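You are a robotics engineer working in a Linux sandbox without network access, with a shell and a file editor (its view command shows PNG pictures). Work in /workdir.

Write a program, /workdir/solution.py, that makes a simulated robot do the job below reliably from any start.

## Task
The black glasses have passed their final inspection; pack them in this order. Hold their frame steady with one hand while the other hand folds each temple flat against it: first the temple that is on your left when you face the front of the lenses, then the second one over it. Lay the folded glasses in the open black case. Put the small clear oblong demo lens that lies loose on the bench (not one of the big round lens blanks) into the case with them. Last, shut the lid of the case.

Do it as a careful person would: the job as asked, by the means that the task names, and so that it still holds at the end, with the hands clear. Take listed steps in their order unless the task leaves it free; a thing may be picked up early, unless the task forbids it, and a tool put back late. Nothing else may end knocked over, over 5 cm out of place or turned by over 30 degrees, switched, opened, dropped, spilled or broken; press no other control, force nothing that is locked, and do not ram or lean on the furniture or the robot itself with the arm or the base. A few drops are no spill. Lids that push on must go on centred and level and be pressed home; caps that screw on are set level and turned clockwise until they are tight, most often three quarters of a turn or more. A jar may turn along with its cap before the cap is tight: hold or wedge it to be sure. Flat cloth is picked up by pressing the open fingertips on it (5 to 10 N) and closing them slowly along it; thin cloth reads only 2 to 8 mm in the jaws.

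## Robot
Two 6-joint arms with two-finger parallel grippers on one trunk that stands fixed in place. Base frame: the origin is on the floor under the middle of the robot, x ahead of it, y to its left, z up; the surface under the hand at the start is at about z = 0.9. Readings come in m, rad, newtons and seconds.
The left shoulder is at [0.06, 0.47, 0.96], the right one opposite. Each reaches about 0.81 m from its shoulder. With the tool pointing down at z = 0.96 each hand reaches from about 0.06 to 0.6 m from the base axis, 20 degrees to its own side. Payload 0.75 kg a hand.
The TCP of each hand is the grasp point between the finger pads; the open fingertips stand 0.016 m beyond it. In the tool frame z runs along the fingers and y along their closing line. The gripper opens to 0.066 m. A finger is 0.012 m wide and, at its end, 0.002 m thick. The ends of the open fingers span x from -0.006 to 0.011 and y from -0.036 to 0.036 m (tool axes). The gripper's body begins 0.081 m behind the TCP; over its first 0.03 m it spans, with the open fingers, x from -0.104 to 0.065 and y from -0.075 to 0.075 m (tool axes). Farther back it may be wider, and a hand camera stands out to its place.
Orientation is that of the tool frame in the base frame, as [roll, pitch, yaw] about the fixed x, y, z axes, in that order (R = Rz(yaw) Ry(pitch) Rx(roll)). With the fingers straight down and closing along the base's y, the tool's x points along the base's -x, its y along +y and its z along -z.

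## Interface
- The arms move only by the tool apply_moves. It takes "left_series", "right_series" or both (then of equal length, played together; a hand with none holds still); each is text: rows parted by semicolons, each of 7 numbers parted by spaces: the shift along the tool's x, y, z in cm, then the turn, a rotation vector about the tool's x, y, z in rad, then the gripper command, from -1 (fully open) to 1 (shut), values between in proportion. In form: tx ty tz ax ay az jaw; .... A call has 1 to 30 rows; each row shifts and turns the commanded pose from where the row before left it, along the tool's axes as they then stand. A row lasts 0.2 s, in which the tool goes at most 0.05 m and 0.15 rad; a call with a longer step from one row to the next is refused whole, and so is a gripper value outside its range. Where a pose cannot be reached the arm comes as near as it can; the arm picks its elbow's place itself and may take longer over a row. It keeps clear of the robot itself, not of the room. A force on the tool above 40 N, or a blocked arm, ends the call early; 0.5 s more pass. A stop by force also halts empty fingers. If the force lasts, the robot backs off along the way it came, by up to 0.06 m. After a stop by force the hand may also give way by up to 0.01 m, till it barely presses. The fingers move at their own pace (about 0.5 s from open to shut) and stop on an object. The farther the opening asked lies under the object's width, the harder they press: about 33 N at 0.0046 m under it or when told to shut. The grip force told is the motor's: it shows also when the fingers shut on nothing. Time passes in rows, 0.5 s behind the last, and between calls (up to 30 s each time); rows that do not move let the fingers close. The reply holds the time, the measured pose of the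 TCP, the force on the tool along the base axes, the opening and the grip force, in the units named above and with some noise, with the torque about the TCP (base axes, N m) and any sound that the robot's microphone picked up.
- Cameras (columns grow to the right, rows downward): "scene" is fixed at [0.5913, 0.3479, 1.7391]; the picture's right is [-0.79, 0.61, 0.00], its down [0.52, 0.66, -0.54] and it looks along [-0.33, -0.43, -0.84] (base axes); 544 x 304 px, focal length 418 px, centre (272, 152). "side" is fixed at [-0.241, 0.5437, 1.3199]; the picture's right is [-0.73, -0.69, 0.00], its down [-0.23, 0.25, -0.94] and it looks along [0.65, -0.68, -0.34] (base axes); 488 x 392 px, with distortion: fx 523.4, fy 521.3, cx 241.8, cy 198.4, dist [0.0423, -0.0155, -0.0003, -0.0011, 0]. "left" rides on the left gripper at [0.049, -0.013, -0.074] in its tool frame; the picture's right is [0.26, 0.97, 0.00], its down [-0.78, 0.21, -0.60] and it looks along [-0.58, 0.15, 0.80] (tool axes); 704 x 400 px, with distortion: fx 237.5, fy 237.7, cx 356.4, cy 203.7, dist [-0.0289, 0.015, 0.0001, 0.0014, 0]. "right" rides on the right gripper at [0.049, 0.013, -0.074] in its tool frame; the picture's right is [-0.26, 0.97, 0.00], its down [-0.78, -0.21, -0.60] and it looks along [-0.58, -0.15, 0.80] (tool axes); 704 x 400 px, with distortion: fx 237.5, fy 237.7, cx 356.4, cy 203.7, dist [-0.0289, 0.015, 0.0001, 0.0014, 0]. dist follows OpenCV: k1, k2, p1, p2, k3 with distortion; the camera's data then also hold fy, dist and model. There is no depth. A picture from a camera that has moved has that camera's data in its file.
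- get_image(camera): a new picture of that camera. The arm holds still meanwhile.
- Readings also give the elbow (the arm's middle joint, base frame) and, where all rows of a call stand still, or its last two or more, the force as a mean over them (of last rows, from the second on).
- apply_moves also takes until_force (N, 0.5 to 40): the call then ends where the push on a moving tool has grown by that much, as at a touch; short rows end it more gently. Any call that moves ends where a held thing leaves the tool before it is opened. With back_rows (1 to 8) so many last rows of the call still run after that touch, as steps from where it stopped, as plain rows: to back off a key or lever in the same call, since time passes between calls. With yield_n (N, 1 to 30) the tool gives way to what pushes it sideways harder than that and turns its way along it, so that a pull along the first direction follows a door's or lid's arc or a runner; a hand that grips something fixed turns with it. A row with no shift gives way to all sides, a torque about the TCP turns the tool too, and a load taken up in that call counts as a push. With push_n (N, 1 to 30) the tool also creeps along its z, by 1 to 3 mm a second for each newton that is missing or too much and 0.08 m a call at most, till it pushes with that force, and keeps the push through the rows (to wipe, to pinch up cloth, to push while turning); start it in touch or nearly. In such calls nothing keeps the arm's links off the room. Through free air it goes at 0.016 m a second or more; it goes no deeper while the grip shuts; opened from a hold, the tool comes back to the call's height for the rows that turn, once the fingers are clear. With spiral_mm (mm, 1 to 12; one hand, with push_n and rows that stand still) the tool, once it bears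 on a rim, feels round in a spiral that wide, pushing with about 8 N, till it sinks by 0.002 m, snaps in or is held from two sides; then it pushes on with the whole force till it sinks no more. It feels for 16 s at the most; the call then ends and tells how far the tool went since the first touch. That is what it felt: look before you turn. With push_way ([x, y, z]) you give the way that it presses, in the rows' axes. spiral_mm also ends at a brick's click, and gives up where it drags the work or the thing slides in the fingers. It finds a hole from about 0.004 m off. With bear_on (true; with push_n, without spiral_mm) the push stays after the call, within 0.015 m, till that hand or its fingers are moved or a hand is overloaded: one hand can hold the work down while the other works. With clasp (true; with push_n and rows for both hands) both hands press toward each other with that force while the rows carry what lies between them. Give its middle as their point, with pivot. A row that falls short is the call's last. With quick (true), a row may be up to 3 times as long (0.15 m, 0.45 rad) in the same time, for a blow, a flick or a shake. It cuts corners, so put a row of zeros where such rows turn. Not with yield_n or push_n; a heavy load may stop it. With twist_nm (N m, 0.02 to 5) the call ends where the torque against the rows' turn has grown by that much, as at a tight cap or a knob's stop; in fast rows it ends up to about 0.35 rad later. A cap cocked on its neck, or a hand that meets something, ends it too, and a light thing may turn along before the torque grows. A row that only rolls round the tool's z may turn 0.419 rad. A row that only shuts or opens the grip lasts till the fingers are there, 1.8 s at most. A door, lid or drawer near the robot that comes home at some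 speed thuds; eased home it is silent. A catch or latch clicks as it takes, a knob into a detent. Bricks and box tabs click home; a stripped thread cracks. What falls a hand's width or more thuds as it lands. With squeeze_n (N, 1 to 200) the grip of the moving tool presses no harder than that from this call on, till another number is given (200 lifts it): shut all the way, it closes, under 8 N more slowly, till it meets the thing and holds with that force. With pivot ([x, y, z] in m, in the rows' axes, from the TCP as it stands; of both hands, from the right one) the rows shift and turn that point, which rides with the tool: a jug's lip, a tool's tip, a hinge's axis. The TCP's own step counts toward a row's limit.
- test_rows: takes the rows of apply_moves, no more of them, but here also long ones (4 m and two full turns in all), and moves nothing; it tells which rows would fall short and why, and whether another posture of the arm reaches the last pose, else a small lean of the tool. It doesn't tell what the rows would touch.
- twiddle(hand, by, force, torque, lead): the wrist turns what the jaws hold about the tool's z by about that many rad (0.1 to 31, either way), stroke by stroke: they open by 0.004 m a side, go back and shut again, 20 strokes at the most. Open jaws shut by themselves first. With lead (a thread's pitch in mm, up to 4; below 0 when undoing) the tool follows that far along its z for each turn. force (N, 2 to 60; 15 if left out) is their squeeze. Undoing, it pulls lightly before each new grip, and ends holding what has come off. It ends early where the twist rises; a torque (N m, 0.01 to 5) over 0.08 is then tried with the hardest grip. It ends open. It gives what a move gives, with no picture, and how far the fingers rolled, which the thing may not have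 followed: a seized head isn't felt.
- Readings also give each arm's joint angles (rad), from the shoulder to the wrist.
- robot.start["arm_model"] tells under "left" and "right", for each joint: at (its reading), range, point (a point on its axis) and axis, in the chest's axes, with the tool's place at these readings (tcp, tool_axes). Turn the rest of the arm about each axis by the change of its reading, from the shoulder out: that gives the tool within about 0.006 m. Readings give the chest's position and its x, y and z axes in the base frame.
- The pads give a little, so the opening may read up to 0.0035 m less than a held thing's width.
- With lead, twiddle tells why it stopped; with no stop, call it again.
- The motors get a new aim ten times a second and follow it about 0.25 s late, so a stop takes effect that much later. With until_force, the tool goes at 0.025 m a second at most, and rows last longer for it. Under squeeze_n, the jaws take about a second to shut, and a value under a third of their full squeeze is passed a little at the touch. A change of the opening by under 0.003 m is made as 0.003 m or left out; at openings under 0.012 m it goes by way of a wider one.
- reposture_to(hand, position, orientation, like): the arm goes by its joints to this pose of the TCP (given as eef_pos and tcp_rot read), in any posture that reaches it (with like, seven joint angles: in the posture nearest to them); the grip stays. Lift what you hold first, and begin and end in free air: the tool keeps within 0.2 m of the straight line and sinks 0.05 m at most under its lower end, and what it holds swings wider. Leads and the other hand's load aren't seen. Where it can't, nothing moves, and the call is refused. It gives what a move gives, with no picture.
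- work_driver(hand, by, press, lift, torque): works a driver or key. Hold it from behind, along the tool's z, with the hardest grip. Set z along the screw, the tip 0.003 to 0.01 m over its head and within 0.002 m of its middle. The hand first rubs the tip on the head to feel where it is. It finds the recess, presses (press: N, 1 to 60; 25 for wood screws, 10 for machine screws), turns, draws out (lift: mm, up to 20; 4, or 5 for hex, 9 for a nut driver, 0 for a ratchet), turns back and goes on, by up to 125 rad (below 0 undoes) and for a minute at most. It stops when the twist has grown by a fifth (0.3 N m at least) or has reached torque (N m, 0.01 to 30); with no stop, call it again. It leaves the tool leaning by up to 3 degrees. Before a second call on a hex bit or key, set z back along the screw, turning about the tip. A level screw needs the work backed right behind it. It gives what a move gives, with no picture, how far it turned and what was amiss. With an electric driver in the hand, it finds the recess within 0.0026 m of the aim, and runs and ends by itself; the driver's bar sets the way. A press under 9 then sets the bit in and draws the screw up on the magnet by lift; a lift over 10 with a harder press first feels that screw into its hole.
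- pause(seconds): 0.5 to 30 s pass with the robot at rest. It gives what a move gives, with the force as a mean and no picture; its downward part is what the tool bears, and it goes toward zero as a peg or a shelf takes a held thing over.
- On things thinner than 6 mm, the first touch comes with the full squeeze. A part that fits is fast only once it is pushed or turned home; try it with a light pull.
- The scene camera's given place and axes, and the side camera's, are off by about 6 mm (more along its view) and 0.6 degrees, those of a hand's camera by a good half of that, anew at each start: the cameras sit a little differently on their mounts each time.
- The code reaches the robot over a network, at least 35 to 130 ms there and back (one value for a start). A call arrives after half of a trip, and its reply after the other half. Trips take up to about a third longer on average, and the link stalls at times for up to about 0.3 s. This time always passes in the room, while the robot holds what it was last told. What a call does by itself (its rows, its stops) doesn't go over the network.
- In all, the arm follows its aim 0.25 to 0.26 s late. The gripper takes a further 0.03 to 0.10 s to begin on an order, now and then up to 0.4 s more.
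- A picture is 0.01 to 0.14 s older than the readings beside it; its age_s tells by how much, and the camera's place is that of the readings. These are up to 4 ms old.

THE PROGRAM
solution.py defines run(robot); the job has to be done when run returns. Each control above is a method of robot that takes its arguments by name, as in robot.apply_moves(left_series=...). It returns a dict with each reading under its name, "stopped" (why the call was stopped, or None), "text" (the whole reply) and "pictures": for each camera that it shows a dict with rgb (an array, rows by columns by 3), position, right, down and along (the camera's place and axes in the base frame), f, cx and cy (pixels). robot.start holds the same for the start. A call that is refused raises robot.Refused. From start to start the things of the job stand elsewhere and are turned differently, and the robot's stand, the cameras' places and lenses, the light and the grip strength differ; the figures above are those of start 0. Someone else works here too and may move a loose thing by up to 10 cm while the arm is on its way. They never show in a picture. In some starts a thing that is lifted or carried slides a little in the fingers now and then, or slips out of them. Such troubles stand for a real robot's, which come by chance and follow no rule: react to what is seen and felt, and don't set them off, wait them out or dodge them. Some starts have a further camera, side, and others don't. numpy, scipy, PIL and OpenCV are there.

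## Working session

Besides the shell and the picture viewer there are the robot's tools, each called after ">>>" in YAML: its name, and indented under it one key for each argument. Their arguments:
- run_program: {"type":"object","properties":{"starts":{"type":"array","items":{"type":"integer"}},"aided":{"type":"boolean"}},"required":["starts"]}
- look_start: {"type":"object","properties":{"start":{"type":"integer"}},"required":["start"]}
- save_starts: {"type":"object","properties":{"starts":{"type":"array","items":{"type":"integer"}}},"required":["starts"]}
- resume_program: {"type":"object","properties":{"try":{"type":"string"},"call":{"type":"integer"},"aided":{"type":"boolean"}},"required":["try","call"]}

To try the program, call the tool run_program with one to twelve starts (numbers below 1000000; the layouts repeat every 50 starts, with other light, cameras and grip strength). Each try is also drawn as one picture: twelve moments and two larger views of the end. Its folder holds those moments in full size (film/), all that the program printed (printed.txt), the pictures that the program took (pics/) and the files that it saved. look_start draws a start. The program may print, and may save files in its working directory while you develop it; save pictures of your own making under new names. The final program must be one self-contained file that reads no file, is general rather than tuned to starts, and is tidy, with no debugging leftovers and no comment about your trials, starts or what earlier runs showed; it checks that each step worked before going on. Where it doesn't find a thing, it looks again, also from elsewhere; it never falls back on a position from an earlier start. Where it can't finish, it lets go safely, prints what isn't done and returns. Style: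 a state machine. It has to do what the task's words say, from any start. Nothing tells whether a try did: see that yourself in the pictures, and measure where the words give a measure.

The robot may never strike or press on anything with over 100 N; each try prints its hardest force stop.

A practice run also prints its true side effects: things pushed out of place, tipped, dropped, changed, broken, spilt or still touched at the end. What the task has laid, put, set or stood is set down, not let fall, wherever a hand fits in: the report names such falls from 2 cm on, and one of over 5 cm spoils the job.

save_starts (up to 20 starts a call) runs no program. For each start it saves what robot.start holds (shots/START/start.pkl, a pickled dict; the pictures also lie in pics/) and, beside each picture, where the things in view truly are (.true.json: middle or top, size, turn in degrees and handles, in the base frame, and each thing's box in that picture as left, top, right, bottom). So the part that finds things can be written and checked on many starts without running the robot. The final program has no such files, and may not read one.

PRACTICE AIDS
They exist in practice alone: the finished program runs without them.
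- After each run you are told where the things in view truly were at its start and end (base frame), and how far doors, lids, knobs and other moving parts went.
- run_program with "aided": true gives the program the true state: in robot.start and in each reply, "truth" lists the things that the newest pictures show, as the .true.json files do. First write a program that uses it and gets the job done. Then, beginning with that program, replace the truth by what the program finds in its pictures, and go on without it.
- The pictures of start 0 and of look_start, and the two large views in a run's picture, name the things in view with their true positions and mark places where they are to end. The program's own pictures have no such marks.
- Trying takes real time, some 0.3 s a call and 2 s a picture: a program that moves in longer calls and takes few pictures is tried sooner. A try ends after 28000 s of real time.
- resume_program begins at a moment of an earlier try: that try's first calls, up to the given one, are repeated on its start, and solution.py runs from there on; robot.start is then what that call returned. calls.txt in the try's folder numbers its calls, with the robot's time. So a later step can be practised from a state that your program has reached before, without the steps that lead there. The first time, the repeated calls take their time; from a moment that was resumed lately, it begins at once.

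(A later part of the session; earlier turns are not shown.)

```bash
cd /workdir/dev; cat parts/p7_skills*
```

```text
# ---------------------------------------------------------------- what the hands do

# Where the left hand looks from at first, mirrored for the right one:
# x, y, z, yaw, pitch, roll and the fingers' opening.
SURVEY = [(0.26, 0.09, 1.10, 40, -20, -20, WIDEST), (0.27, 0.07, 1.08, 70, 0, -40, 0.0),
          (0.25, 0.30, 1.07, 40, -10, -40, WIDEST), (0.36, 0.25, 1.14, 50, -20, -40, WIDEST),
          (0.25, 0.30, 1.07, 0, -20, -10, 0.0), (0.32, 0.20, 1.05, -30, 10, 10, WIDEST),
          (0.37, 0.12, 1.10, -50, -10, -10, WIDEST), (0.28, 0.25, 1.09, -110, -10, 30, 0.0)]


class Hands:
    """The robot's skills. Each checks its own outcome, and raises Setback where that is not right."""

    def __init__(self, body):
        self.body = body
        self.plan = None
        self.tracked = False  # whether the latest look bore a thing's place out
        self.shut = False     # whether the lid has been pushed home and seen to be down
        self.exits = {}       # by arm: the pose that leads away from what it is at
        self.lifted = set()   # the kinds that have been in a hand, and so may have fallen
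        self.stayed = collections.Counter()  # by kind: how often a lost thing turned up in its old place

    # ---- getting about

    def nearest(self, place):
        return self.body.left if place[1] > -0.02 else self.body.right

    def travel(self, arm, joints, opening=WIDEST):
        self.draw_back(arm)
        load = self.plan.held.get(arm)
        if load is None:
            arm.opening = opening
        path = self.plan.space(arm, max(arm.width, arm.opening), load=load).route(joints)
        self.body.follow({arm: path}, rest=2)

    def draw_back(self, arm):
        if arm in self.exits:
            self.body.glide(arm, [self.exits.pop(arm)], step=0.012)

    def park(self, arm):
        if np.abs(arm.joints - self.plan.home(arm)).max() > 0.05:
            self.travel(arm, self.plan.home(arm))

    # ---- seeing

    def survey(self):
        """Look the bench over with both hands, calibrate, and find the things."""
        views = []
        for x, y, z, yaw, pitch, roll, opening in SURVEY:
            pose = frame(rx(rad(roll)) @ ry(rad(pitch)) @ rz(rad(yaw)) @ DOWN, [x, y, z])
            paths = {}
            for arm, goal in zip(self.body.arms, (pose, MIRROR @ pose @ MIRROR)):
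                arm.opening = opening
                paths[arm] = arm.swing(arm.joints, arm.solve(goal), 0.04, 0.13)
            self.body.follow(paths, rest=2)
            views += [self.body.look(arm) for arm in self.body.arms]
        if calibrate(self.body.arms, views) < 100:
            raise Setback("the pictures of the bench do not agree")
        self.plan = Planner(self.body, Room(views))
        for kind in (Case, Glasses, Lens):
            shapes = kind(np.eye(4), kind.AS_FOUND).shapes()
            thing = search(shapes, views, (0.42, 0.0), (0.26, 0.5), 20, others=self.plan.things.values())
            if thing.seen:
                self.plan.note(thing)
            else:
                self.plan.missing[kind] = thing
        self.plan.room.leave_out(self.plan.things.values())

    def look_round(self, arm, points, count):
        other = self.body.other(arm)
        if other not in self.plan.held:
            self.park(other)
        views = []
        for joints in self.plan.viewpoints(arm, points, count):
            self.travel(arm, joints)
            views.append(self.body.look(arm))
        return views

    def lose(self, thing, why):
        self.plan.things.pop(type(thing), None)
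        self.plan.packed.pop(type(thing), None)
        self.plan.missing[type(thing)] = thing
        raise Setback(f"lost track of the {thing.NAME}: {why}")

    def track(self, kind, views):
        """Fit a thing anew; the newest view has to show it where it was."""
        before = self.plan.things[kind]
        thing = before.fit(views, kind.RESTING)
        newest = thing.placed(thing.pose).judge(views[-1:])
        hard_to_see = self.stayed[kind] > 1
        if not newest.seen:
            moved = search(before.shapes(), views[-1:], before.pose[:2, 3], 0.12)
            if moved.seen and moved.merit > newest.merit + 10 and moved.off(thing) > 0.01:
                self.lose(moved, "seen elsewhere")
            covered = kind is Case and self.plan.room.bare_share(views[-1], before.points()) < 0.13
            if newest.probes > 40 and not (newest.glimpsed or covered or hard_to_see):
                self.lose(before, "not seen in place")
        self.tracked = thing.seen or hard_to_see
        if thing.seen:
            self.plan.note(thing)
        return self.plan.things[kind]

    def inspect(self, arm, kind, count):
        views = self.look_round(arm, self.plan.things[kind].points(), count)
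        if not views:
            raise Blocked(f"there is no clear view of the {kind.NAME}")
        self.track(kind, views)
        return views

    def find(self, kind):
        """Look for a thing where it was last, and then all over the bench."""
        plan, last = self.plan, self.plan.missing[kind]
        case, inside = plan.things.get(Case), []
        grid = floor_plan(plan.room.edge + np.array([0.08, 0.22]), np.arange(-0.4, 0.41, 0.16), BENCH)
        places = sorted(grid.reshape(-1, 3), key=lambda place: norm(place - last.middle()))
        square = floor_plan([-0.08, 0.08], [-0.08, 0.08], 0).reshape(-1, 3)
        for place in [np.append(last.middle()[:2], BENCH)] + places:
            views = self.look_round(self.nearest(place), place + square, 3)
            if not views:
                continue
            thing = search(last.shapes(any_way=True), views, place[:2], 0.15, others=[case] if case else [])
            if case and kind in self.lifted and norm(case.middle() - place) < 0.15:
                fallen = search(last.perches(), views, case.middle()[:2], 0.08, 3, kind.PACKED)
                thing = best([thing, fallen]) if fallen.support > 1.15 * kind.CONVINCING else thing
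                inside += [fallen] if fallen.glimpsed and plan.in_case(fallen) else []
            if thing.seen and thing.merit < 80:
                views = self.look_round(self.nearest(thing.middle()), thing.points(), 3)
                thing = thing.fit(views, kind.RESTING, 8) if views else thing
            if thing.seen:
                return self.found(thing)
            if last.glimpsed and plan.in_case(last):  # it was laid in the case, and does not lie beside it
                return self.found(last)
        if not inside:
            raise Setback(f"the {kind.NAME} cannot be found")
        return self.found(best(inside))

    def found(self, thing):
        plan = self.plan
        self.stayed[type(thing)] += thing.off(plan.missing.pop(type(thing))) < 0.006
        (plan.note_packed if plan.in_case(thing) else plan.note)(thing)

    def refit_load(self, arm, view):
        """Measure how the held thing sits in the fingers; returns whether it has slid."""
        load, view = self.plan.held[arm], view.from_frame(view.tool)
        if arm.width < 0.8 * self.plan.grips[arm].widths[0]:
            self.slipped(arm)
        firm = best(load.fit([view], spread, 20) for spread in load.FIRM)
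        slid = load.slid(view, load.SLID)
        if slid.seen and slid.merit > load.DOUBT * max(firm.merit, 0) + 2:
            self.plan.held[arm] = slid
        return self.plan.held[arm] is slid

    def slipped(self, arm):
        thing = self.plan.in_hand(arm)
        del self.plan.held[arm]
        self.lose(thing, "slipped out of the fingers")

    # ---- taking up and setting down

    def close_in(self, arm, aim, measure, opening=WIDEST, drop=None):
        """Go to the last stop before the pose that aim() gives, measuring on the way."""
        self.travel(arm, arm.solve(self.plan.way_in(arm, aim(), drop)[0]), opening)
        views = [self.body.look(arm)]
        measure(views)
        for _ in range(3):
            stop = self.plan.way_in(arm, aim(), drop)[1]
            self.body.glide(arm, [stop], within=0.002)
            views.append(self.body.look(arm))
            measure(views)
            if apart(stop, self.plan.way_in(arm, aim(), drop)[1])[0] < 0.006:
                break
        self.exits[arm] = self.plan.way_in(arm, aim(), drop)[1]
        return aim()

    def grasp(self, arm, grip):
        for squeeze in grip.squeezes:
            self.body.jaws(arm, 0.0, squeeze)
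        if grip.press:  # the bench brakes the fingers
            self.body.glide(arm, [shifted(arm.pose, 2 * grip.press * UP)])
        width = arm.width
        if not grip.widths[0] < width < grip.widths[1]:
            self.body.jaws(arm, grip.opening)
            raise Setback(f"the grip has missed: the fingers stopped {width * 1000:.0f} mm apart")

    def pick(self, arm, kind, grip):
        plan = self.plan
        self.park(self.body.other(arm))
        plan.handicap(arm, grip.pose, 1)
        pose = self.close_in(arm, lambda: plan.things[kind].pose @ grip.pose,
                             lambda views: self.track(kind, views), grip.opening)
        if not self.tracked:
            self.lose(plan.things[kind], "not made out from close by")
        if grip.press:
            self.body.glide(arm, [backed(pose, 0.008)], step=0.008, within=0.002)
            for press in grip.press * np.array([1, 1.7, 2.4, 3.1]):
                self.body.glide(arm, [shifted(pose, -press * UP)], step=0.005, free=False)
                if arm.upthrust > 11:
                    break
        else:
            self.body.glide(arm, [pose], step=0.008, within=0.002)
        self.grasp(arm, grip)
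        plan.held[arm] = plan.things.pop(kind).placed(inverse(grip.pose))
        plan.grips[arm] = grip
        self.lifted.add(kind)
        aside, self.exits[arm] = plan.lift(arm)
        if apart(aside, arm.pose)[0] > 0.005:
            self.body.glide(arm, [shifted(arm.pose, 0.006 * UP), aside], step=0.008)
        self.draw_back(arm)
        self.refit_load(arm, self.body.look(arm))
        plan.handicap(arm, grip.pose, -1)

    def put(self, arm, place, measure, press, opening, drop=None):
        """Set the held thing down with the pose that place() gives."""
        plan = self.plan

        def measure_both(views):
            self.refit_load(arm, views[-1])
            measure(views)

        pose = self.close_in(arm, lambda: place() @ inverse(plan.held[arm].pose), measure_both, drop=drop)
        self.body.glide(arm, [shifted(pose, 0.008 * UP)], step=0.008, within=0.002)
        self.body.glide(arm, [shifted(pose, -press * UP)], step=0.004, free=False)
        thing = plan.in_hand(arm)
        self.body.jaws(arm, opening)
        del plan.held[arm]
        plan.note(thing)
        self.draw_back(arm)

    def set_down(self, arm, spot):
        self.plan.handicap(arm, spot.pose, 1)
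        self.put(arm, lambda: spot.pose, lambda views: None, 0.002, self.plan.grips[arm].opening)
        self.track(type(spot), [self.body.look(arm)])

    def stow(self, arm, berth, drop):
        """Lay what an arm holds in the case."""
        plan = self.plan
        kind = type(plan.held[arm])
        plan.handicap(arm, berth, 1)
        self.put(arm, lambda: plan.things[Case].pose @ berth, lambda views: self.track(Case, views),
                 0.0015, 0.018 if kind is Glasses else WIDEST, drop)
        plan.note_packed(plan.things[kind])

    def check_packed(self, arm):
        """See that the things in the case lie in it."""
        plan = self.plan
        views = self.inspect(arm, Case, 3)
        for kind in list(plan.packed):
            thing = plan.things[kind].settle(views, kind.PACKED, 8 if kind is Glasses else 40)
            if not (thing.seen and plan.things[Case].holds(thing)):
                self.lose(thing, "not seen in the case")
            plan.note_packed(thing)

    # ---- folding

    def temple_angle(self, holder, temple):
        """Measure a temple's angle with the camera of the hand that holds the glasses."""
        view = self.body.look(holder)
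        load, view = self.plan.held[holder], view.from_frame(view.tool)
        angle = load.swung(temple, 0).fit([view], load.HELD, 20).temple_shown(view, temple)
        self.plan.held[holder] = load.swung(temple, angle)
        return angle

    def sight_load(self, holder, temple):
        """Check the held glasses with the other hand's camera; returns how far that hand's reckoning is off."""
        load = self.plan.held[holder]
        view = self.body.look(self.body.other(holder)).from_frame(holder.pose)
        seen = load.slid(view, Glasses.SIGHTED)
        if not seen.seen:
            return np.eye(4)
        slide = turn_of(seen.pose @ inverse(load.pose))[1]
        if abs(slide) > rad(5):
            view = self.body.look(holder)
            self.plan.held[holder] = load.turned(slide).fit([view.from_frame(view.tool)], Glasses.SHIFTED, 20)
            raise Setback("the glasses have turned in the fingers")
        self.plan.held[holder] = load.swung(temple, seen.temple_shown(view, temple))
        return holder.pose @ seen.pose @ inverse(holder.pose @ load.pose)

    def fold(self, holder, temple):
        """Sweep a temple round with the free hand's shut fingers until it is seen to lie flat."""
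        body, plan = self.body, self.plan
        arm = body.other(holder)
        slant = plan.slant(holder, holder.joints, plan.held[holder], temple, -0.006)[0]
        if slant is None:
            raise Setback("the free hand cannot reach the temple")
        start, offset = SWEEP[0], np.eye(4)

        def push(angle):
            return offset @ plan.in_hand(holder).pose @ temple_push(temple, angle, slant)

        self.travel(arm, arm.solve(backed(push(start), 0.05)), 0.0)
        offset = self.sight_load(holder, temple)
        if plan.held[holder].folded(temple):
            return
        self.exits[arm] = backed(push(start), 0.05)
        body.glide(arm, [push(start)], within=0.002)
        aim, reached = FOLDED[temple] - rad(10), 0.0
        for _ in range(5):
            self.exits[arm] = shifted(push(aim), 0.04 * plan.in_hand(holder).pose[:3, 1])
            body.glide(arm, [push(angle) for angle in np.linspace(start, aim, int((aim - start) / 0.1) + 2)[1:]],
                       free=False)
            before, reached = reached, self.temple_angle(holder, temple) or aim  # the fingers may hide it
            short = FOLDED[temple] - reached
            if not rad(0.7) < short < rad(30) or reached - before < 0.4 * (aim - start):
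                break
            start, aim = aim, aim + max(short, rad(3))
        self.draw_back(arm)
        self.temple_angle(holder, temple)
        if not plan.held[holder].folded(temple):
            raise Setback("the temple does not lie flat")

    # ---- the lid

    def measure_lid(self, pushed=False):
        """Measure the lid's angle, and the case's place with it."""
        case = self.plan.things[Case]
        views = self.look_round(self.body.left, case.points(), 3)
        if not views:
            raise Blocked("there is no clear view of the case")
        seen = best(case.bent([angle]).settle(views, Case.PUSHED, 4) for angle in np.linspace(0, Case.OPEN, 12))
        seen = seen.weighed(views)
        if not seen.seen:
            self.lose(case, "not seen in place")
        self.shut = pushed and seen.angles[0] < rad(12 if self.body.clicked else 3)
        self.plan.note(seen.bent([0.0]) if self.shut else seen)

    def turn_lid(self, grip, goal):
        """Take the lid by its edge and bring it to an angle, with the case on its bottom."""
        arm, plan = self.body.left, self.plan
        self.park(self.body.right)
        plan.handicap(arm, grip.pose, 1)

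        def way():
            case = plan.things[Case]
            return [lid @ grip.pose for lid in case.lid_frames(case.standing(*goal), 10)]

        self.close_in(arm, lambda: way()[0], lambda views: self.track(Case, views), grip.opening)
        self.body.glide(arm, way()[:1], step=0.008, within=0.002)
        self.grasp(arm, grip)
        try:
            self.body.glide(arm, way()[1:], step=0.008, free=False)
            plan.note(plan.things[Case].standing(*goal))
        finally:
            self.exits[arm] = arm.in_reach(backed(arm.pose, 0.045))
            self.body.jaws(arm, grip.opening)
        self.draw_back(arm)

    def push(self, sweep):
        """Take the shut fingers through a sweep on the case."""
        arm = self.body.left
        self.park(self.body.right)
        axes = self.plan.push_axes(sweep)
        self.body.clicked = False
        self.close_in(arm, lambda: sweep(axes)[2], lambda views: self.track(Case, views), 0.0, 0.04)
        self.body.glide(arm, sweep(axes)[2:3], step=0.01, within=0.002)
        try:
            self.body.glide(arm, sweep(axes)[3:], step=0.008, free=False)
        finally:
            self.exits[arm] = arm.in_reach(shifted(arm.pose, 0.04 * UP))
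        self.draw_back(arm)
```

```bash
cd /workdir/dev; cat parts/p2_arm*
```

```text
# ---------------------------------------------------------------- the arms

UPPER_ARM, UPPER_BEND, FOREARM, HAND = np.hypot(0.3, 0.06), np.arctan2(0.06, 0.3), 0.3, 0.2
TIP = 0.0163  # the fingertips stand this far beyond the TCP
TIPS = np.array([0.003, 0, TIP])  # the point midway between them
WIDEST = 0.066
# Joint ranges used here: inside the hard limits, and away from a straight elbow or wrist.
LOWEST = np.array([-2.9, -1.6, 0.66, -1.9, 0.33, -2.93])
HIGHEST = np.array([2.9, 1.15, 2.9, 1.9, 2.1, 2.93])
FINGER_BALLS = np.array([[0.002, 0.003, 0.009, 0.007], [0.001, 0.006, -0.002, 0.011],
                         [-0.001, 0.009, -0.017, 0.016], [-0.003, 0.012, -0.035, 0.022],
                         [-0.005, 0.015, -0.056, 0.030]])
BODY_BALLS = np.array(
    [[x, y, -0.091, 0.021] for x in (-0.019, 0.011) for y in np.linspace(-0.06, 0.06, 6)]
    + [[0.05, 0.013, -0.077, 0.014], [0.05, -0.013, -0.077, 0.014], [-0.045, 0, -0.108, 0.02],
       [-0.076, 0.008, -0.103, 0.029], [-0.076, -0.008, -0.103, 0.029]]
    + [[-0.005, 0, z, 0.035] for z in (-0.125, -0.15, -0.175, -0.2)])
FINGERS = 2 * len(FINGER_BALLS)


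class Arm:
    """One arm: its kinematics, its calibration, and where it is and is aimed."""

    def __init__(self, side, start):
        self.side = side
        model = start["arm_model"][side]
        self.shoulder = np.add(start["chest position"], model["point"][1])
        self.signs = np.array([-1.0, 1, 1, -1, 1, -1]) if side == "left" else np.ones(6)
        self.zero = np.zeros(6)  # what the true joint angles have over the read ones
        self.take_readings(start)
        self.aim_here()
        self.opening = WIDEST
        self.told_mount = inverse(self.forward(self.read)) @ camera_pose(start["pictures"][side])
        self.mount = self.told_mount

    def take_readings(self, reply):
        axes = Rotation.from_euler("xyz", reply[self.side + "_tcp_rot"]).as_matrix()
        self.read = self.solve(frame(axes, reply[self.side + "_eef_pos"]),
                               np.delete(reply[self.side + "_joint angles"], 2))
        self.width = reply[self.side + "_gripper_width"]
        self.upthrust = reply[self.side + "_force"][2]

    def aim_here(self):
        """Note that the command now lies where the arm is."""
        self.aim = self.read.copy()
        self.bias = -self.sag(self.joints)
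        self.sense = np.zeros(6)  # the way that each joint last moved

    @property
    def joints(self):
        return self.read + self.zero

    @property
    def pose(self):
        return self.forward(self.joints)

    def chain(self, joints):
        """The elbow's place, the wrist's place and the tool's pose."""
        q = joints * self.signs
        waist = rz(q[0])
        elbow = self.shoulder + (waist @ ry(q[1] + UPPER_BEND))[:, 2] * UPPER_ARM
        axes = waist @ ry(q[1] + q[2])
        wrist = elbow + axes[:, 2] * FOREARM
        axes = axes @ rz(q[3]) @ ry(q[4]) @ rz(q[5])
        return elbow, wrist, frame(axes, wrist + axes[:, 2] * HAND)

    def forward(self, joints):
        return self.chain(joints)[2]

    def solve(self, pose, near=None):
        """Joint angles for a pose; one that is too far off gives a straight elbow."""
        x, y, z = pose[:3, 3] - pose[:3, 2] * HAND - self.shoulder
        out = np.hypot(x, y)
        span = np.hypot(out, z)
        cosine = (UPPER_ARM ** 2 + span ** 2 - FOREARM ** 2) / (2 * UPPER_ARM * span)
        waist = np.arctan2(y, x)
        upper = np.arctan2(out, z) - np.arccos(min(cosine, 1.0))
        fore = np.arctan2(out - UPPER_ARM * np.sin(upper), z - UPPER_ARM * np.cos(upper))
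        w = (rz(waist) @ ry(fore)).T @ pose[:3, :3]
        q = self.signs * [waist, upper - UPPER_BEND, fore - upper + UPPER_BEND,
                          np.arctan2(w[1, 2], w[0, 2]), np.arccos(np.clip(w[2, 2], -1, 1)),
                          np.arctan2(w[2, 1], -w[2, 0])]
        return q if near is None else near + wrap(q - near)

    def trace(self, poses):
        """Joint angles for a run of poses; no joint jumps by a whole turn."""
        return list(np.unwrap([self.solve(pose) for pose in poses], axis=0))

    def in_reach(self, pose):
        """The pose, leant toward the shoulder about the fingertips as far as the reach asks."""
        tips = carry(pose, TIPS)
        axis = unit(np.cross(tips - self.shoulder, UP))
        for angle in rad(np.arange(0, 40, 2)):
            leant = about(turn(axis * angle), tips) @ pose
            if self.solve(leant)[2] > LOWEST[2] + 0.1:
                return leant
        return pose

    def balls(self, joints, width):
        """Balls (x, y, z, radius) that cover the fingers, the hand and the forearm."""
        elbow, wrist, pose = self.chain(joints)
        finger = FINGER_BALLS + [0, width / 2, 0, 0]
        hand = np.vstack([finger, finger * [1, -1, 1, 1], BODY_BALLS])
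        hand[:, :3] = carry(pose, hand[:, :3])
        forearm = [[*(wrist + (elbow - wrist) * t), 0.035] for t in (0.12, 0.25, 0.4, 0.6)]
        return np.vstack([hand, forearm])

    def sag(self, joints):
        """How far the aim has to lead each joint to bear the arm's weight."""
        return rad([0, 0.78 - 3.1 * self.stretch(joints), 0, 0, 0, 0])

    def friction(self, joints):
        """How far the aim has to lead each joint to keep it moving."""
        return rad([0.14, 0.42 + 1.57 * self.stretch(joints), 0.45, 0.26, 0.28, 0.32])

    @staticmethod
    def stretch(joints):
        return UPPER_ARM * np.sin(joints[1] + UPPER_BEND) + FOREARM * np.sin(joints[1] + joints[2])

    def aims_for(self, path):
        """Aims that make the soft joints follow a path of true joint angles."""
        aims, last = [], self.joints
        for joints in path:
            moved = np.abs(joints - last) > 0.0015
            self.sense = np.where(moved, np.sign(joints - last), self.sense)
            last = np.where(moved, joints, last)
            aims.append(joints - self.zero + self.bias + self.sag(joints)
                        + self.sense * self.friction(joints))
        return aims

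    def learn_lag(self, weight):
        lag = self.aim - self.read - self.sag(self.joints) - self.sense * self.friction(self.joints)
        self.bias += weight * (lag - self.bias)

    def row(self, aim):
        """The text of the row that takes the command on to this aim."""
        step = inverse(self.forward(self.aim)) @ self.forward(aim)
        self.aim = aim
        numbers = [*step[:3, 3] * 100, *turn_of(step), 1 - 2 * self.opening / WIDEST]
        return " ".join(f"{number:.5f}" for number in numbers)

    def swing(self, a, b, step=0.03, angle=0.11):
        """Joint angles from a (left out) to b, all joints moving evenly."""
        distance, swing = apart(self.forward(a), self.forward(b))
        count = int(max(1, np.ceil(distance / step), np.ceil(swing / angle),
                        np.ceil(np.abs(b - a).max() / (1.4 * angle))))
        return [a + (b - a) * t for t in np.arange(1, count + 1) / count]


def leeway(joints):
    """How far the nearest joint is from the end of its range."""
    return min((joints - LOWEST).min(), (HIGHEST - joints).min())


def gap(balls, others):
    """The least distance between two sets of balls."""
    between = norm(balls[:, None, :3] - others[None, :, :3], axis=2)
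    return (between - balls[:, None, 3] - others[None, :, 3]).min()


class Body:
    """The robot: moves its arms and takes pictures."""

    def __init__(self, robot):
        self.robot = robot
        self.left, self.right = Arm("left", robot.start), Arm("right", robot.start)
        self.arms = (self.left, self.right)
        self.clicked = False  # whether a catch has been heard

    def other(self, arm):
        return self.right if arm is self.left else self.left

    def send(self, aims, rest=0, **options):
        """Lead each arm's command through its list of aims, and then hold still for some rows."""
        steps = {arm: [] for arm in aims}
        for arm, targets in aims.items():
            for a, b in zip([arm.aim] + targets, targets):
                steps[arm] += arm.swing(a, b, 0.046, 0.14)
        count = max(len(row) for row in steps.values()) + rest
        for first in range(0, count, 30):
            numbers = range(first, min(count, first + 30))
            series = {arm.side + "_series": ";".join(arm.row(row[min(k, len(row) - 1)]) for k in numbers)
                      for arm, row in steps.items()}
            reply = self.robot.apply_moves(**series, **options)
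            self.clicked |= "heard: click" in reply["text"]
            for arm in self.arms:
                arm.take_readings(reply)
            if reply["stopped"] or any(np.abs(arm.aim - arm.read).max() > 0.12 for arm in aims):
                for arm in aims:
                    arm.aim_here()
                raise Setback(f"a move was cut short: {reply['stopped']}")

    def follow(self, paths, free=True, rest=1):
        """Move arms along paths of true joint angles; free tells that they end in free air."""
        self.send({arm: arm.aims_for(path) for arm, path in paths.items()}, rest)
        if free:
            for arm in paths:
                arm.learn_lag(0.6)

    def settle(self, arm, joints, within):
        """Work off what friction has left between the hand and where it should be."""
        goal = arm.forward(joints)
        before = None
        for _ in range(5):
            distance, angle = apart(arm.pose, goal)
            if distance + 0.02 * angle < within:
                break
            if distance > 0.009 and before is not None:
                raise Setback(f"the {arm.side} hand is held up")
            error = joints - arm.joints
            off = np.abs(error) * [0.5, 0.5, 0.35, 0.2, 0.2, 0.03] > 0.3 * within
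            back = off & (np.sign(error) != arm.sense)
            stuck = np.zeros(6) if before is None else np.abs(arm.read - before) < 0.2 * np.abs(error)
            slack = np.sign(error) * arm.friction(joints) * np.where(back, 1.7, 0.15 * stuck)
            arm.sense = np.where(off, np.sign(error), arm.sense)
            before = arm.read
            self.send({arm: [arm.aim + off * (error + slack)]}, rest=1)
        arm.learn_lag(0.6)

    def glide(self, arm, poses, step=0.02, within=None, free=True):
        """Take the tool through poses in straight lines."""
        way = []
        for a, b in zip([arm.pose] + poses, poses):
            way += straight(a, b, step, 5 * step)
        path = arm.trace([arm.pose] + way)[1:]
        if min(leeway(joints) for joints in path) < -0.09:
            raise Setback(f"the {arm.side} arm cannot go that way")
        self.follow({arm: path}, free)
        if within:
            self.settle(arm, path[-1], within)

    def jaws(self, arm, opening, squeeze=200):
        """Open or shut the fingers and wait till they stand."""
        arm.opening = min(opening, WIDEST)
        for _ in range(4):
            before = arm.width
            with contextlib.suppress(Setback):  # a fingertip that catches on the bench stops the call
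                self.send({arm: [arm.aim]}, rest=1, squeeze_n=squeeze)
                if min(abs(arm.width - before), abs(arm.width - arm.opening)) < 0.001:
                    break

    def look(self, arm):
        picture = self.robot.get_image(camera=arm.side)["pictures"][arm.side]
        arm.read = arm.solve(camera_pose(picture) @ inverse(arm.told_mount), arm.read)
        return View(picture, arm, self.other(arm))
```

```bash
cd /workdir/dev; cat parts/p6_planner*
```

```text
# ---------------------------------------------------------------- where the hands go

AMPLE = 0.012  # slack beyond which one way is as good as another
SAG = 0.01     # a hand may hang this far below its path
LEFT_TEMPLE, RIGHT_TEMPLE = 0, 1
FOLDED = Glasses.FOLDED
SWEEP = rad([-15, 15, 45, 70, 95])  # angles that the folding fingers go through
Grip = collections.namedtuple("Grip", "pose opening squeezes press widths")
Errand = collections.namedtuple("Errand", "arm grip spot")  # with a spot, the thing is only to be moved there


def at_tips(axes, point):
    """The tool's pose that has these axes and puts the fingertips at a point."""
    return frame(axes, point - axes @ TIPS)


def frame_grips(any_way=False):
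    """Pinches on one lens of the glasses; unless any way will do, the camera has the temples in view."""
    for lean, side, flip in itertools.product(rad([0, 12, -12, 24, -24, 34, -34]), (-1, 1), (-1, 1)):
        if any_way or flip == side:
            axes = rz(side * rad(5)) @ ry(lean) @ rz(np.pi * (flip < 0)) @ DOWN
            tips = [side * 0.035, -0.0012, 0.012] + 0.01 * axes[:, 2]
            yield Grip(at_tips(axes, tips), 0.034, [200], 0.0, (0.0035, 0.0105))


def lens_grips(any_way=False):
    """Grips on the lens's edge; along it, unless any way will do.

    The fingertips press on the bench and shut gently, so that they do not ride up over the lens.
    """
    for lean, quarter in itertools.product(rad([0, 10, -10, 20, -20, 30, -30]), range(4)):
        # A leaning finger meets the thin lens with its lower corner only, so that is what is aimed.
        tips = [-0.0085 * np.sign(lean), 0, 0.0067 * np.sin(abs(lean)) - 0.0022]
        pose = frame(rz(quarter * np.pi / 2)) @ at_tips(ry(lean) @ DOWN, tips)
        if quarter % 2:
            yield Grip(pose, WIDEST, [7, 14], 0.0035, (0.0475, 0.0545))
        elif any_way:
            yield Grip(pose, 0.052, [7, 14], 0.0035, (0.0275, 0.0345))


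def grips_on(thing, any_way=False):
    return (frame_grips if type(thing) is Glasses else lens_grips)(any_way)


def temple_push(temple, angle, slant):
    """In the glasses' frame: shut fingertips against the outer side of a temple at this angle."""
    side = 1 if temple == RIGHT_TEMPLE else -1
    tips = Glasses.HINGE * [side, 1, 1] + rz(side * angle) @ [side * 0.008, 0.085, 0]
    return at_tips(rz(-side * slant[0]) @ rx(-slant[1]) @ rz(np.pi / 2) @ DOWN, tips)


def lid_grips():
    """In the lid's frame: pinches on the wall at its free edge, with one finger slanting down to its floor."""
    for slant, cant, roll in itertools.product(
            rad([45, 24, 14, 90]), rad([0, 15, -15, 27, -27, 36, -36]), (0, np.pi)):
        across, along = rx(slant) @ UP, rx(slant) @ [0, 1, 0]
        width = np.array([0, -0.001, 0.014]) @ across
        depth = 0.012 / np.sin(slant) - 0.005 * abs(cant)
        tips = [0, -0.03, Case.HINGE[2]] + depth * along + width / 2 * across
        pose = at_tips(rx(np.pi / 2 + slant) @ ry(cant) @ rz(roll) @ DOWN, tips)
        yield Grip(pose, 0.034, [15], 0.0, (0.0015, 0.019))


def lid_push(case, angle, axes):
    """Shut fingertips on the lid's back at this angle; as it turns, they slide a little toward its hinge."""
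    out, back = (np.interp(angle, rad([0, 35, 70]), mm) / 1000 for mm in ([51, 53, 60], [19, 22, 26]))
    return case.pose @ at_tips(axes, Case.HINGE + rx(-angle) @ [0, -out, back])


class Space:
    """What an arm has to keep clear of. Fingers and load may touch the bench and the work, if there is any."""

    def __init__(self, arm, room, width, other, things, work=(), load=None):
        self.arm, self.room, self.width, self.other, self.at_work = arm, room, width, other, len(work) > 0
        far = [np.full((1, 3), 9.0)]
        self.aside = cKDTree(np.vstack(far + [thing.points() + rise * UP for thing in things for rise in (0, SAG)]))
        self.all = cKDTree(np.vstack([self.aside.data] + [thing.points() for thing in work]))
        self.load = np.zeros((0, 3)) if load is None else load.points()[::3]

    def slack(self, joints):
        """By how much the arm at these joint angles could be off without harm."""
        reach = 0.15 * leeway(joints)
        if reach < 0:
            return reach
        balls = self.arm.balls(joints, self.width)
        load = np.column_stack([carry(self.arm.forward(joints), self.load), np.full(len(self.load), 0.003)])
        ends, rest = np.vstack([load, balls[:FINGERS]]), balls[FINGERS:]
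        wary = rest if self.at_work else np.vstack([ends, rest])
        return min(reach,
                   (wary[:, 2] - wary[:, 3]).min() - BENCH,
                   self.room.clearance(wary).min(),
                   self.room.clearance(ends).min() + 0.032,
                   gap(wary, self.other) - 0.015,
                   gap(ends, self.other[FINGERS:]) - 0.01,
                   (self.all.query(rest[:, :3])[0] - rest[:, 3]).min() - 0.004,
                   (self.aside.query(ends[:, :3])[0] - ends[:, 3]).min())

    def finger_room(self, pose):
        """How far the fingers are from all things, the work included."""
        fingers = self.arm.balls(self.arm.solve(pose), self.width)[:FINGERS]
        return (self.all.query(fingers[:, :3])[0] - fingers[:, 3]).min()

    def least(self, path, bound=-0.01):
        """The least slack along a path of joint angles; it gives up once that is under a bound."""
        least = AMPLE
        for joints in path:
            least = min(least, self.slack(joints))
            if least <= bound:
                break
        return least

    def along(self, poses, bound=-0.01, step=0.04):
        """The least slack on straight lines through poses."""
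        way = poses[:1] + [pose for a, b in zip(poses, poses[1:]) for pose in straight(a, b, step, 0.3)]
        path = self.arm.trace(way)
        reach = 0.15 * min(map(leeway, path))
        return reach if reach <= bound else self.least(path, bound)

    def detours(self, start, goal):
        """Places to go by: none at first, then higher and higher ones, then any."""
        yield []
        for rise in (0.025, 0.05, 0.08, 0.12):
            over = [self.arm.solve(self.arm.in_reach(shifted(self.arm.forward(end), rise * UP)))
                    for end in (start, goal)]
            yield from (over[:1], over[1:], over)
        chance = np.random.default_rng(0)
        for scale in np.linspace(0.1, 0.6, 150):
            aside = scale * chance.normal([0, -0.7, 0.3, 0, 0, 0], [0.7, 0.5, 0.7, 0.7, 0.7, 1])
            yield [start + (goal - start) * t + aside for t in np.sort(chance.uniform(size=2))]

    def route(self, goal):
        """A clear path of joint angles from where the arm is."""
        start = self.arm.joints
        enough = min(AMPLE, self.slack(start), self.slack(goal)) - 0.002

        def options():
            for vias in self.detours(start, goal):
                yield [joints for a, b in zip([start] + vias, vias + [goal]) for joints in self.arm.swing(a, b)]

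        return choose(options(), self.least, f"way for the {self.arm.side} arm", enough, min(enough, 0) - 0.006)


def rate(options, slack, enough=AMPLE, least=0.0):
    """The first option with enough slack, or else the one with the most over the least; and its slack."""
    found = None, -1.0
    for option in options:
        value = slack(option, least)
        if value >= enough:
            return option, AMPLE
        if value > least:
            found, least = (option, value), value
    return found


def choose(options, slack, what, enough=AMPLE, least=0.0):
    found = rate(options, slack, enough, least)[0]
    if found is None:
        raise Blocked(f"there is no clear {what}")
    return found


class Planner:
    """Knows where the things are, and works out grips and poses that keep clear of everything else."""

    def __init__(self, body, room):
        self.body, self.room = body, room
        self.things = {}   # by kind: what lies on the bench or in the case
        self.held = {}     # by arm: what it holds, in the tool's frame
        self.grips = {}    # by arm: its latest grip
        self.packed = {}   # by kind: what lies in the case, in the case's frame
        self.missing = {}  # by kind: how a thing lay before it went from its place
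        self.attempts = collections.Counter()  # by arm and pose: what has been tried in vain

    def note(self, thing):
        """Take a new measurement; what lies in the case goes with it."""
        self.things[type(thing)] = thing
        if type(thing) is Case:
            self.things.update({kind: inside.placed(thing.pose @ inside.pose) for kind, inside in self.packed.items()})

    def note_packed(self, thing):
        self.note(thing)
        self.packed[type(thing)] = thing.placed(inverse(self.things[Case].pose) @ thing.pose)

    def in_case(self, thing):
        return type(thing) is not Case and Case in self.things and thing.ready and self.things[Case].holds(thing)

    def handicap(self, arm, pose, more=0):
        """The slack that counts against a grip or a berth for the attempts made with it."""
        key = arm, pose.round(3).tobytes()
        self.attempts[key] += more
        return 0.005 * self.attempts[key]

    def space(self, arm, width, work=(), load=None, without=(), other=None):
        """The arm's space, with some things taken as work and some kinds left out."""
        partner = self.body.other(arm)
        things = list(self.things.values())
        if Case in self.missing:
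            things.append(self.missing[Case])
        if other is None:
            other = partner.balls(partner.joints, partner.width)
            if partner in self.held:
                things.append(self.in_hand(partner))
        left_out = {type(thing) for thing in [*work, load]} | set(without)
        return Space(arm, self.room, width, other, [thing for thing in things if type(thing) not in left_out],
                     work, load)

    def in_hand(self, arm):
        return self.held[arm].placed(arm.pose @ self.held[arm].pose)

    def home(self, arm):
        return arm.solve(frame(DOWN, [0.24, np.sign(arm.shoulder[1]) * 0.36, BENCH + 0.19]))

    def aside(self, arm):
        """The other arm's balls as it waits for this one to do its work."""
        partner = self.body.other(arm)
        return partner.balls(self.home(partner), WIDEST)

    @staticmethod
    def way_in(arm, pose, drop=None):
        """Two stops before a pose, and the pose. The last stretch is a drop, or else along the fingers."""
        low = arm.in_reach(backed(pose, 0.03) if drop is None else shifted(pose, drop * UP))
        return [arm.in_reach(backed(low, 0.05)), low, pose]

    def viewpoints(self, arm, points, count):
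        """Joint angles from which the hand's camera has these points in clear view, from different sides."""
        space = self.space(arm, WIDEST, load=self.held.get(arm))
        target, options = points.mean(0), []
        lowest = BENCH + (0.145 if Case in self.missing else 0.11)
        for bearing, tilt, roll, distance in itertools.product(
                rad(np.arange(0, 360, 45)), rad([12, 35]), rad(np.arange(0, 360, 45)), (0.2, 0.26)):
            axes = rz(bearing) @ ry(tilt) @ rz(roll) @ DOWN
            camera = target - distance * axes @ unit(np.array([-0.24, 0, 1]))
            pose = frame(axes, camera - axes @ arm.mount[:3, 3])
            joints = arm.solve(pose)
            if pose[2, 3] > lowest and leeway(joints) > 0.1 and camera[2] - target[2] > 0.7 * distance:
                _, down, ahead = carry(inverse(pose @ arm.mount), points).T
                hidden = np.mean(np.abs(down / ahead + 0.5) > 0.33)  # out of the strip above the fingers
                beyond_edge = arm in self.held and pose[0, 3] < self.room.edge + 0.04
                options.append((joints, camera, hidden + beyond_edge))
        last, cameras = arm.joints, []
        for _ in range(count):
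            options.sort(key=lambda option: np.abs(option[0] - last).sum() + 6 * option[2])
            for joints, camera, _ in options:
                if all(norm(camera - used) > 0.08 for used in cameras) and space.slack(joints) > AMPLE:
                    last = joints
                    cameras.append(camera)
                    yield joints
                    break

    # ---- taking things up and passing them on

    def grip_slack(self, arm, thing, grip, bound):
        way = self.way_in(arm, thing.pose @ grip.pose)
        if min(leeway(arm.solve(pose)) for pose in way) < 0:
            return -1.0
        space = self.space(arm, grip.opening, [thing], other=self.aside(arm))
        return space.along(way, bound) - self.handicap(arm, grip.pose)

    def lift(self, arm):
        """The stops on the way up for a thing just taken: it is first drawn out from under what overhangs it."""
        space = self.space(arm, arm.width, [self.in_hand(arm)], self.held[arm])
        asides = [shifted(arm.pose, rz(bearing) @ [far, 0, 0.006])
                  for far, bearing in itertools.product((0.015, 0.03, 0.05), rad(np.arange(0, 360, 45)))]
        ways = (self.way_in(arm, pose)[::-1] for pose in [arm.pose] + asides)
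        enough = min(space.slack(arm.joints), 0.008) - 0.002
        return rate(ways, lambda way, bound: space.along([arm.pose] + way, bound, 0.006), enough, -1.0)[0][:2]

    def packing_grips(self, arm, thing):
        """The grips in which a hand could have a thing folded and then stow it, each with its slack."""
        rated = []
        for grip in grips_on(thing):
            load = thing.placed(inverse(grip.pose))
            slack = self.stowage(arm, load)[1]
            if slack > 0 and not thing.ready:
                slack = min(slack, self.station(arm, load)[1])
            if slack > 0:
                rated.append((Errand(arm, grip, None), slack))
        return rated

    def fetch(self, thing, rated, least=0.0):
        """The best of these rated errands for a thing as it lies, and its slack."""
        def slack(option, bound):
            errand, most = option
            return most if most <= bound else min(most, self.grip_slack(errand.arm, thing, errand.grip, bound))

        option, value = rate(rated, slack, AMPLE * 2 / 3, least)
        return (option[0], min(option[1], value)) if option else (None, value)

    def spots(self, thing):
        """Free places for a thing between the arms."""
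        others = [other for other in self.things.values() if type(other) is not type(thing)]
        shape = thing.lying(np.eye(3), BENCH)
        for x, y, yaw in itertools.product(self.room.edge + np.arange(0.04, 0.24, 0.02),
                                           np.arange(-0.2, 0.21, 0.02), rad(np.arange(0, 360, 20))):
            spot = shape.placed(frame(rz(yaw), [x, y, 0]) @ shape.pose)
            points = spot.points()[::2]
            if self.room.bears(points) and ground_gap(points, others).min() > 0.025:
                yield spot

    def relay(self, thing, takes, thens):
        """The errand, from the first rated ones, that leaves a thing where one of the second ones fits it."""
        def bother(spot):
            stretch = max(norm(spot.pose[:3, 3] - arm.shoulder) for arm in self.body.arms)
            inside = min(spot.points()[:, 0].min() - self.room.edge, 0.05)
            return stretch - inside + 0.01 * apart(spot.pose, thing.pose)[1]

        takes = [take for take in takes if take[1] > 0]
        most = min(max((slack for _, slack in rated), default=0.0) for rated in (takes, thens))
        found, least = None, 0.0
        for spot in sorted(self.spots(thing), key=bother) if most > 0 else ():
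            then = self.fetch(spot, thens, least)[1]
            if then > least:
                errand, slack = self.fetch(spot, takes, least)
                if errand:
                    found, least = errand._replace(spot=spot), min(slack, then)
                if least >= most - 0.002:
                    break
        return found, least - 0.002

    def errands(self, thing):
        """Rated ways to take a thing: to pack it at once, to move it first, or to fold it and then move it."""
        def takes(any_way):
            return [(Errand(arm, grip, None), self.grip_slack(arm, thing, grip, 0.0))
                    for arm in self.body.arms[::-1] for grip in grips_on(thing, any_way)]

        thens = []
        for arm in self.body.arms:
            thens.append(self.packing_grips(arm, thing))
            yield self.fetch(thing, thens[-1])
        for then in thens:
            yield self.relay(thing, takes(any_way=True), then)
        if not thing.ready:
            folded = thing.bent(FOLDED)
            holds = [(errand, min(slack, self.station(errand.arm, thing.placed(inverse(errand.grip.pose)))[1]))
                     for errand, slack in takes(any_way=False) if slack > 0]
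            for arm in self.body.arms:
                yield self.relay(folded, holds, self.packing_grips(arm, folded))

    def errand(self, thing):
        return choose(self.errands(thing), lambda rated, _: rated[1], f"way to take the {thing.NAME}", AMPLE / 2)[0]

    def free_spot(self, arm, wanted=None):
        """Where an arm can set its load down: at the wanted spot, or else near it."""
        load = self.held[arm]
        near = (wanted or self.in_hand(arm)).middle()

        def spots():
            yield from [load.placed(wanted.pose)] if wanted else []
            yield from sorted(self.spots(load), key=lambda spot: norm(spot.middle() - near))

        def slack(spot, bound):
            space = self.space(arm, self.grips[arm].opening, [spot], other=self.aside(arm))
            way = self.way_in(arm, spot.pose @ inverse(load.pose))
            return space.along(way, bound) - self.handicap(arm, spot.pose)

        return choose(spots(), slack, f"spot for the {load.NAME}", 0.0, -0.005)

    # ---- folding

    def slant(self, holder, joints, load, temple, least=0.0):
        """How the free hand is best slanted to fold a temple of what the other holds, and its slack."""
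        pose = holder.forward(joints) @ load.pose
        done = Glasses(pose, FOLDED * [1, temple == RIGHT_TEMPLE])
        space = self.space(self.body.other(holder), 0.0, [done], other=holder.balls(joints, 0.007))

        def slack(slant, bound):
            poses = [pose @ temple_push(temple, angle, slant) for angle in SWEEP]
            return space.along([backed(poses[0], 0.05), *poses, shifted(poses[-1], 0.04 * pose[:3, 1])], bound)

        return rate(itertools.product(rad([22, 32, 12]), rad([82, 70])), slack, AMPLE / 3, least)

    def station(self, holder, load):
        """The pose at which an arm best holds the glasses up for the other one, and the slack."""
        spaces = [self.space(holder, 0.007, load=load.bent(FOLDED * share), other=self.aside(holder))
                  for share in (0, 0.5, 1)]
        side = np.sign(holder.shoulder[1])

        def slack(pose, bound):
            joints = holder.solve(pose @ inverse(load.pose))
            least = min(space.slack(joints) for space in spaces)
            for temple in (LEFT_TEMPLE, RIGHT_TEMPLE):
                if least > bound:
                    least = min(least, self.slant(holder, joints, load, temple, bound)[1])
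            return least - self.handicap(holder, pose)

        poses = (frame(rz(np.pi / 2 + side * yaw) @ rx(rad(38)), [self.room.edge + x, side * y, BENCH + z])
                 for z, x, y, yaw in itertools.product((0.05, 0.07, 0.1, 0.13), (0.09, 0.06), (0.02, -0.02, 0.06),
                                                       rad([65, 50, 80, 35])))
        return rate(poses, slack, AMPLE * 2 / 3)

    # ---- packing

    def berths(self, load):
        """Where a thing may lie in the case, in the case's frame, and the drop that leads there."""
        if type(load) is Glasses:
            for tilt, side in itertools.product(rad([0, 8, -8, 15, -15]), (1, -1)):
                stood = load.bent(FOLDED).lying(rz(np.pi * (side < 0)) @ rx(tilt), Case.FLOOR)
                yield shifted(stood.pose, [0, -0.011 * side, 0]), 0.04
            return
        under = carry(inverse(self.things[Case].pose), self.things[Glasses].points())
        under = under[np.abs(under[:, 0]) < 0.04]
        tops = {y: under[np.abs(under[:, 1] - y) < 0.02, 2].max(initial=Case.FLOOR)
                for y in (0.0, 0.006, -0.006, 0.012, -0.012)}
        y = min(tops, key=lambda y: round(tops[y] / 0.01))
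        for tilt, side in itertools.product(rad([0, 10, -10, 20, -20]), (1, -1)):
            yield frame(rz(np.pi * (side < 0)) @ rx(tilt), [0, y, tops[y] + 0.011]), 0.035

    def stowage(self, arm, load, least=0.0):
        """The best berth for what an arm holds, with its drop, and the slack."""
        case = self.things[Case]
        glasses = type(load) is Glasses
        space = self.space(arm, 0.018 if glasses else WIDEST, [case] if glasses else [case, self.things[Glasses]],
                           load.bent(FOLDED) if glasses else load, without=self.packed, other=self.aside(arm))

        def slack(berth, bound):
            way = self.way_in(arm, case.pose @ berth[0] @ inverse(load.pose), berth[1])
            beside = space.finger_room(way[-1]) + (0.006 if glasses else -0.002)
            return beside if beside <= bound else min(beside, space.along(way, bound)) - self.handicap(arm, berth[0])

        return rate(self.berths(load), slack, AMPLE * 2 / 3, least)

    # ---- the lid

    def lid_turn(self, goals):
        """A grip on the lid and the first goal that it reaches: an angle, and a shift of the case."""
        arm, case = self.body.left, self.things[Case]
        space = self.space(arm, 0.034, [case], without=self.packed, other=self.aside(arm))
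        for least, goal in itertools.product((0.004, 0.0), goals):
            frames = case.lid_frames(case.standing(*goal), 5)

            def slack(grip, bound):
                poses = [lid @ grip.pose for lid in frames]
                way = self.way_in(arm, poses[0]) + poses[1:] + [arm.in_reach(backed(poses[-1], 0.045))]
                return space.along(way, bound) - self.handicap(arm, grip.pose)

            grip = rate(lid_grips(), slack, least=least)[0]
            if grip is not None:
                return grip, goal
        return None

    def lid_sweep(self, axes):
        """The poses that push the lid over: down behind it, and then along its arc."""
        case = self.things[Case]
        start = max(case.angles[0], rad(10))
        poses = [lid_push(case, angle, axes) for angle in np.linspace(start, rad(3), 10)]
        behind = shifted(poses[0], case.pose[:3, :3] @ rx(-start) @ [0, 0, 0.016])
        return self.way_in(self.body.left, behind, 0.04) + poses

    def rim_sweep(self, axes):
        """The poses that right a tipped case: down behind its raised front rim, and then along the rim's arc."""
        case = self.things[Case]
        stood = case.standing(Case.OPEN).pose
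        rim = [carry(between(case.pose, stood, share), [0, -0.022, Case.HINGE[2]]) for share in np.linspace(0, 1, 8)]
        poses = [at_tips(stood[:3, :3] @ axes, point - 0.012 * UP) for point in rim]
        return self.way_in(self.body.left, shifted(poses[0], 0.012 * stood[:3, 1]), 0.035) + poses

    def push_axes(self, sweep):
        """The tool's axes, in the case's frame, for a sweep with the shut fingers."""
        arm = self.body.left
        space = self.space(arm, 0.0, [self.things[Case]], without=self.packed, other=self.aside(arm))
        options = (rx(lean) @ ry(cant) @ rz(roll) @ DOWN for lean, cant, roll in itertools.product(
            rad([0, -12, 10, 20, -22, 30]), rad([0, 20, -20, 35, -35]), rad([0, 180, 90, 270])))
        return choose(options, lambda axes, bound: space.along(sweep(axes), bound), "way to push on the case")
```

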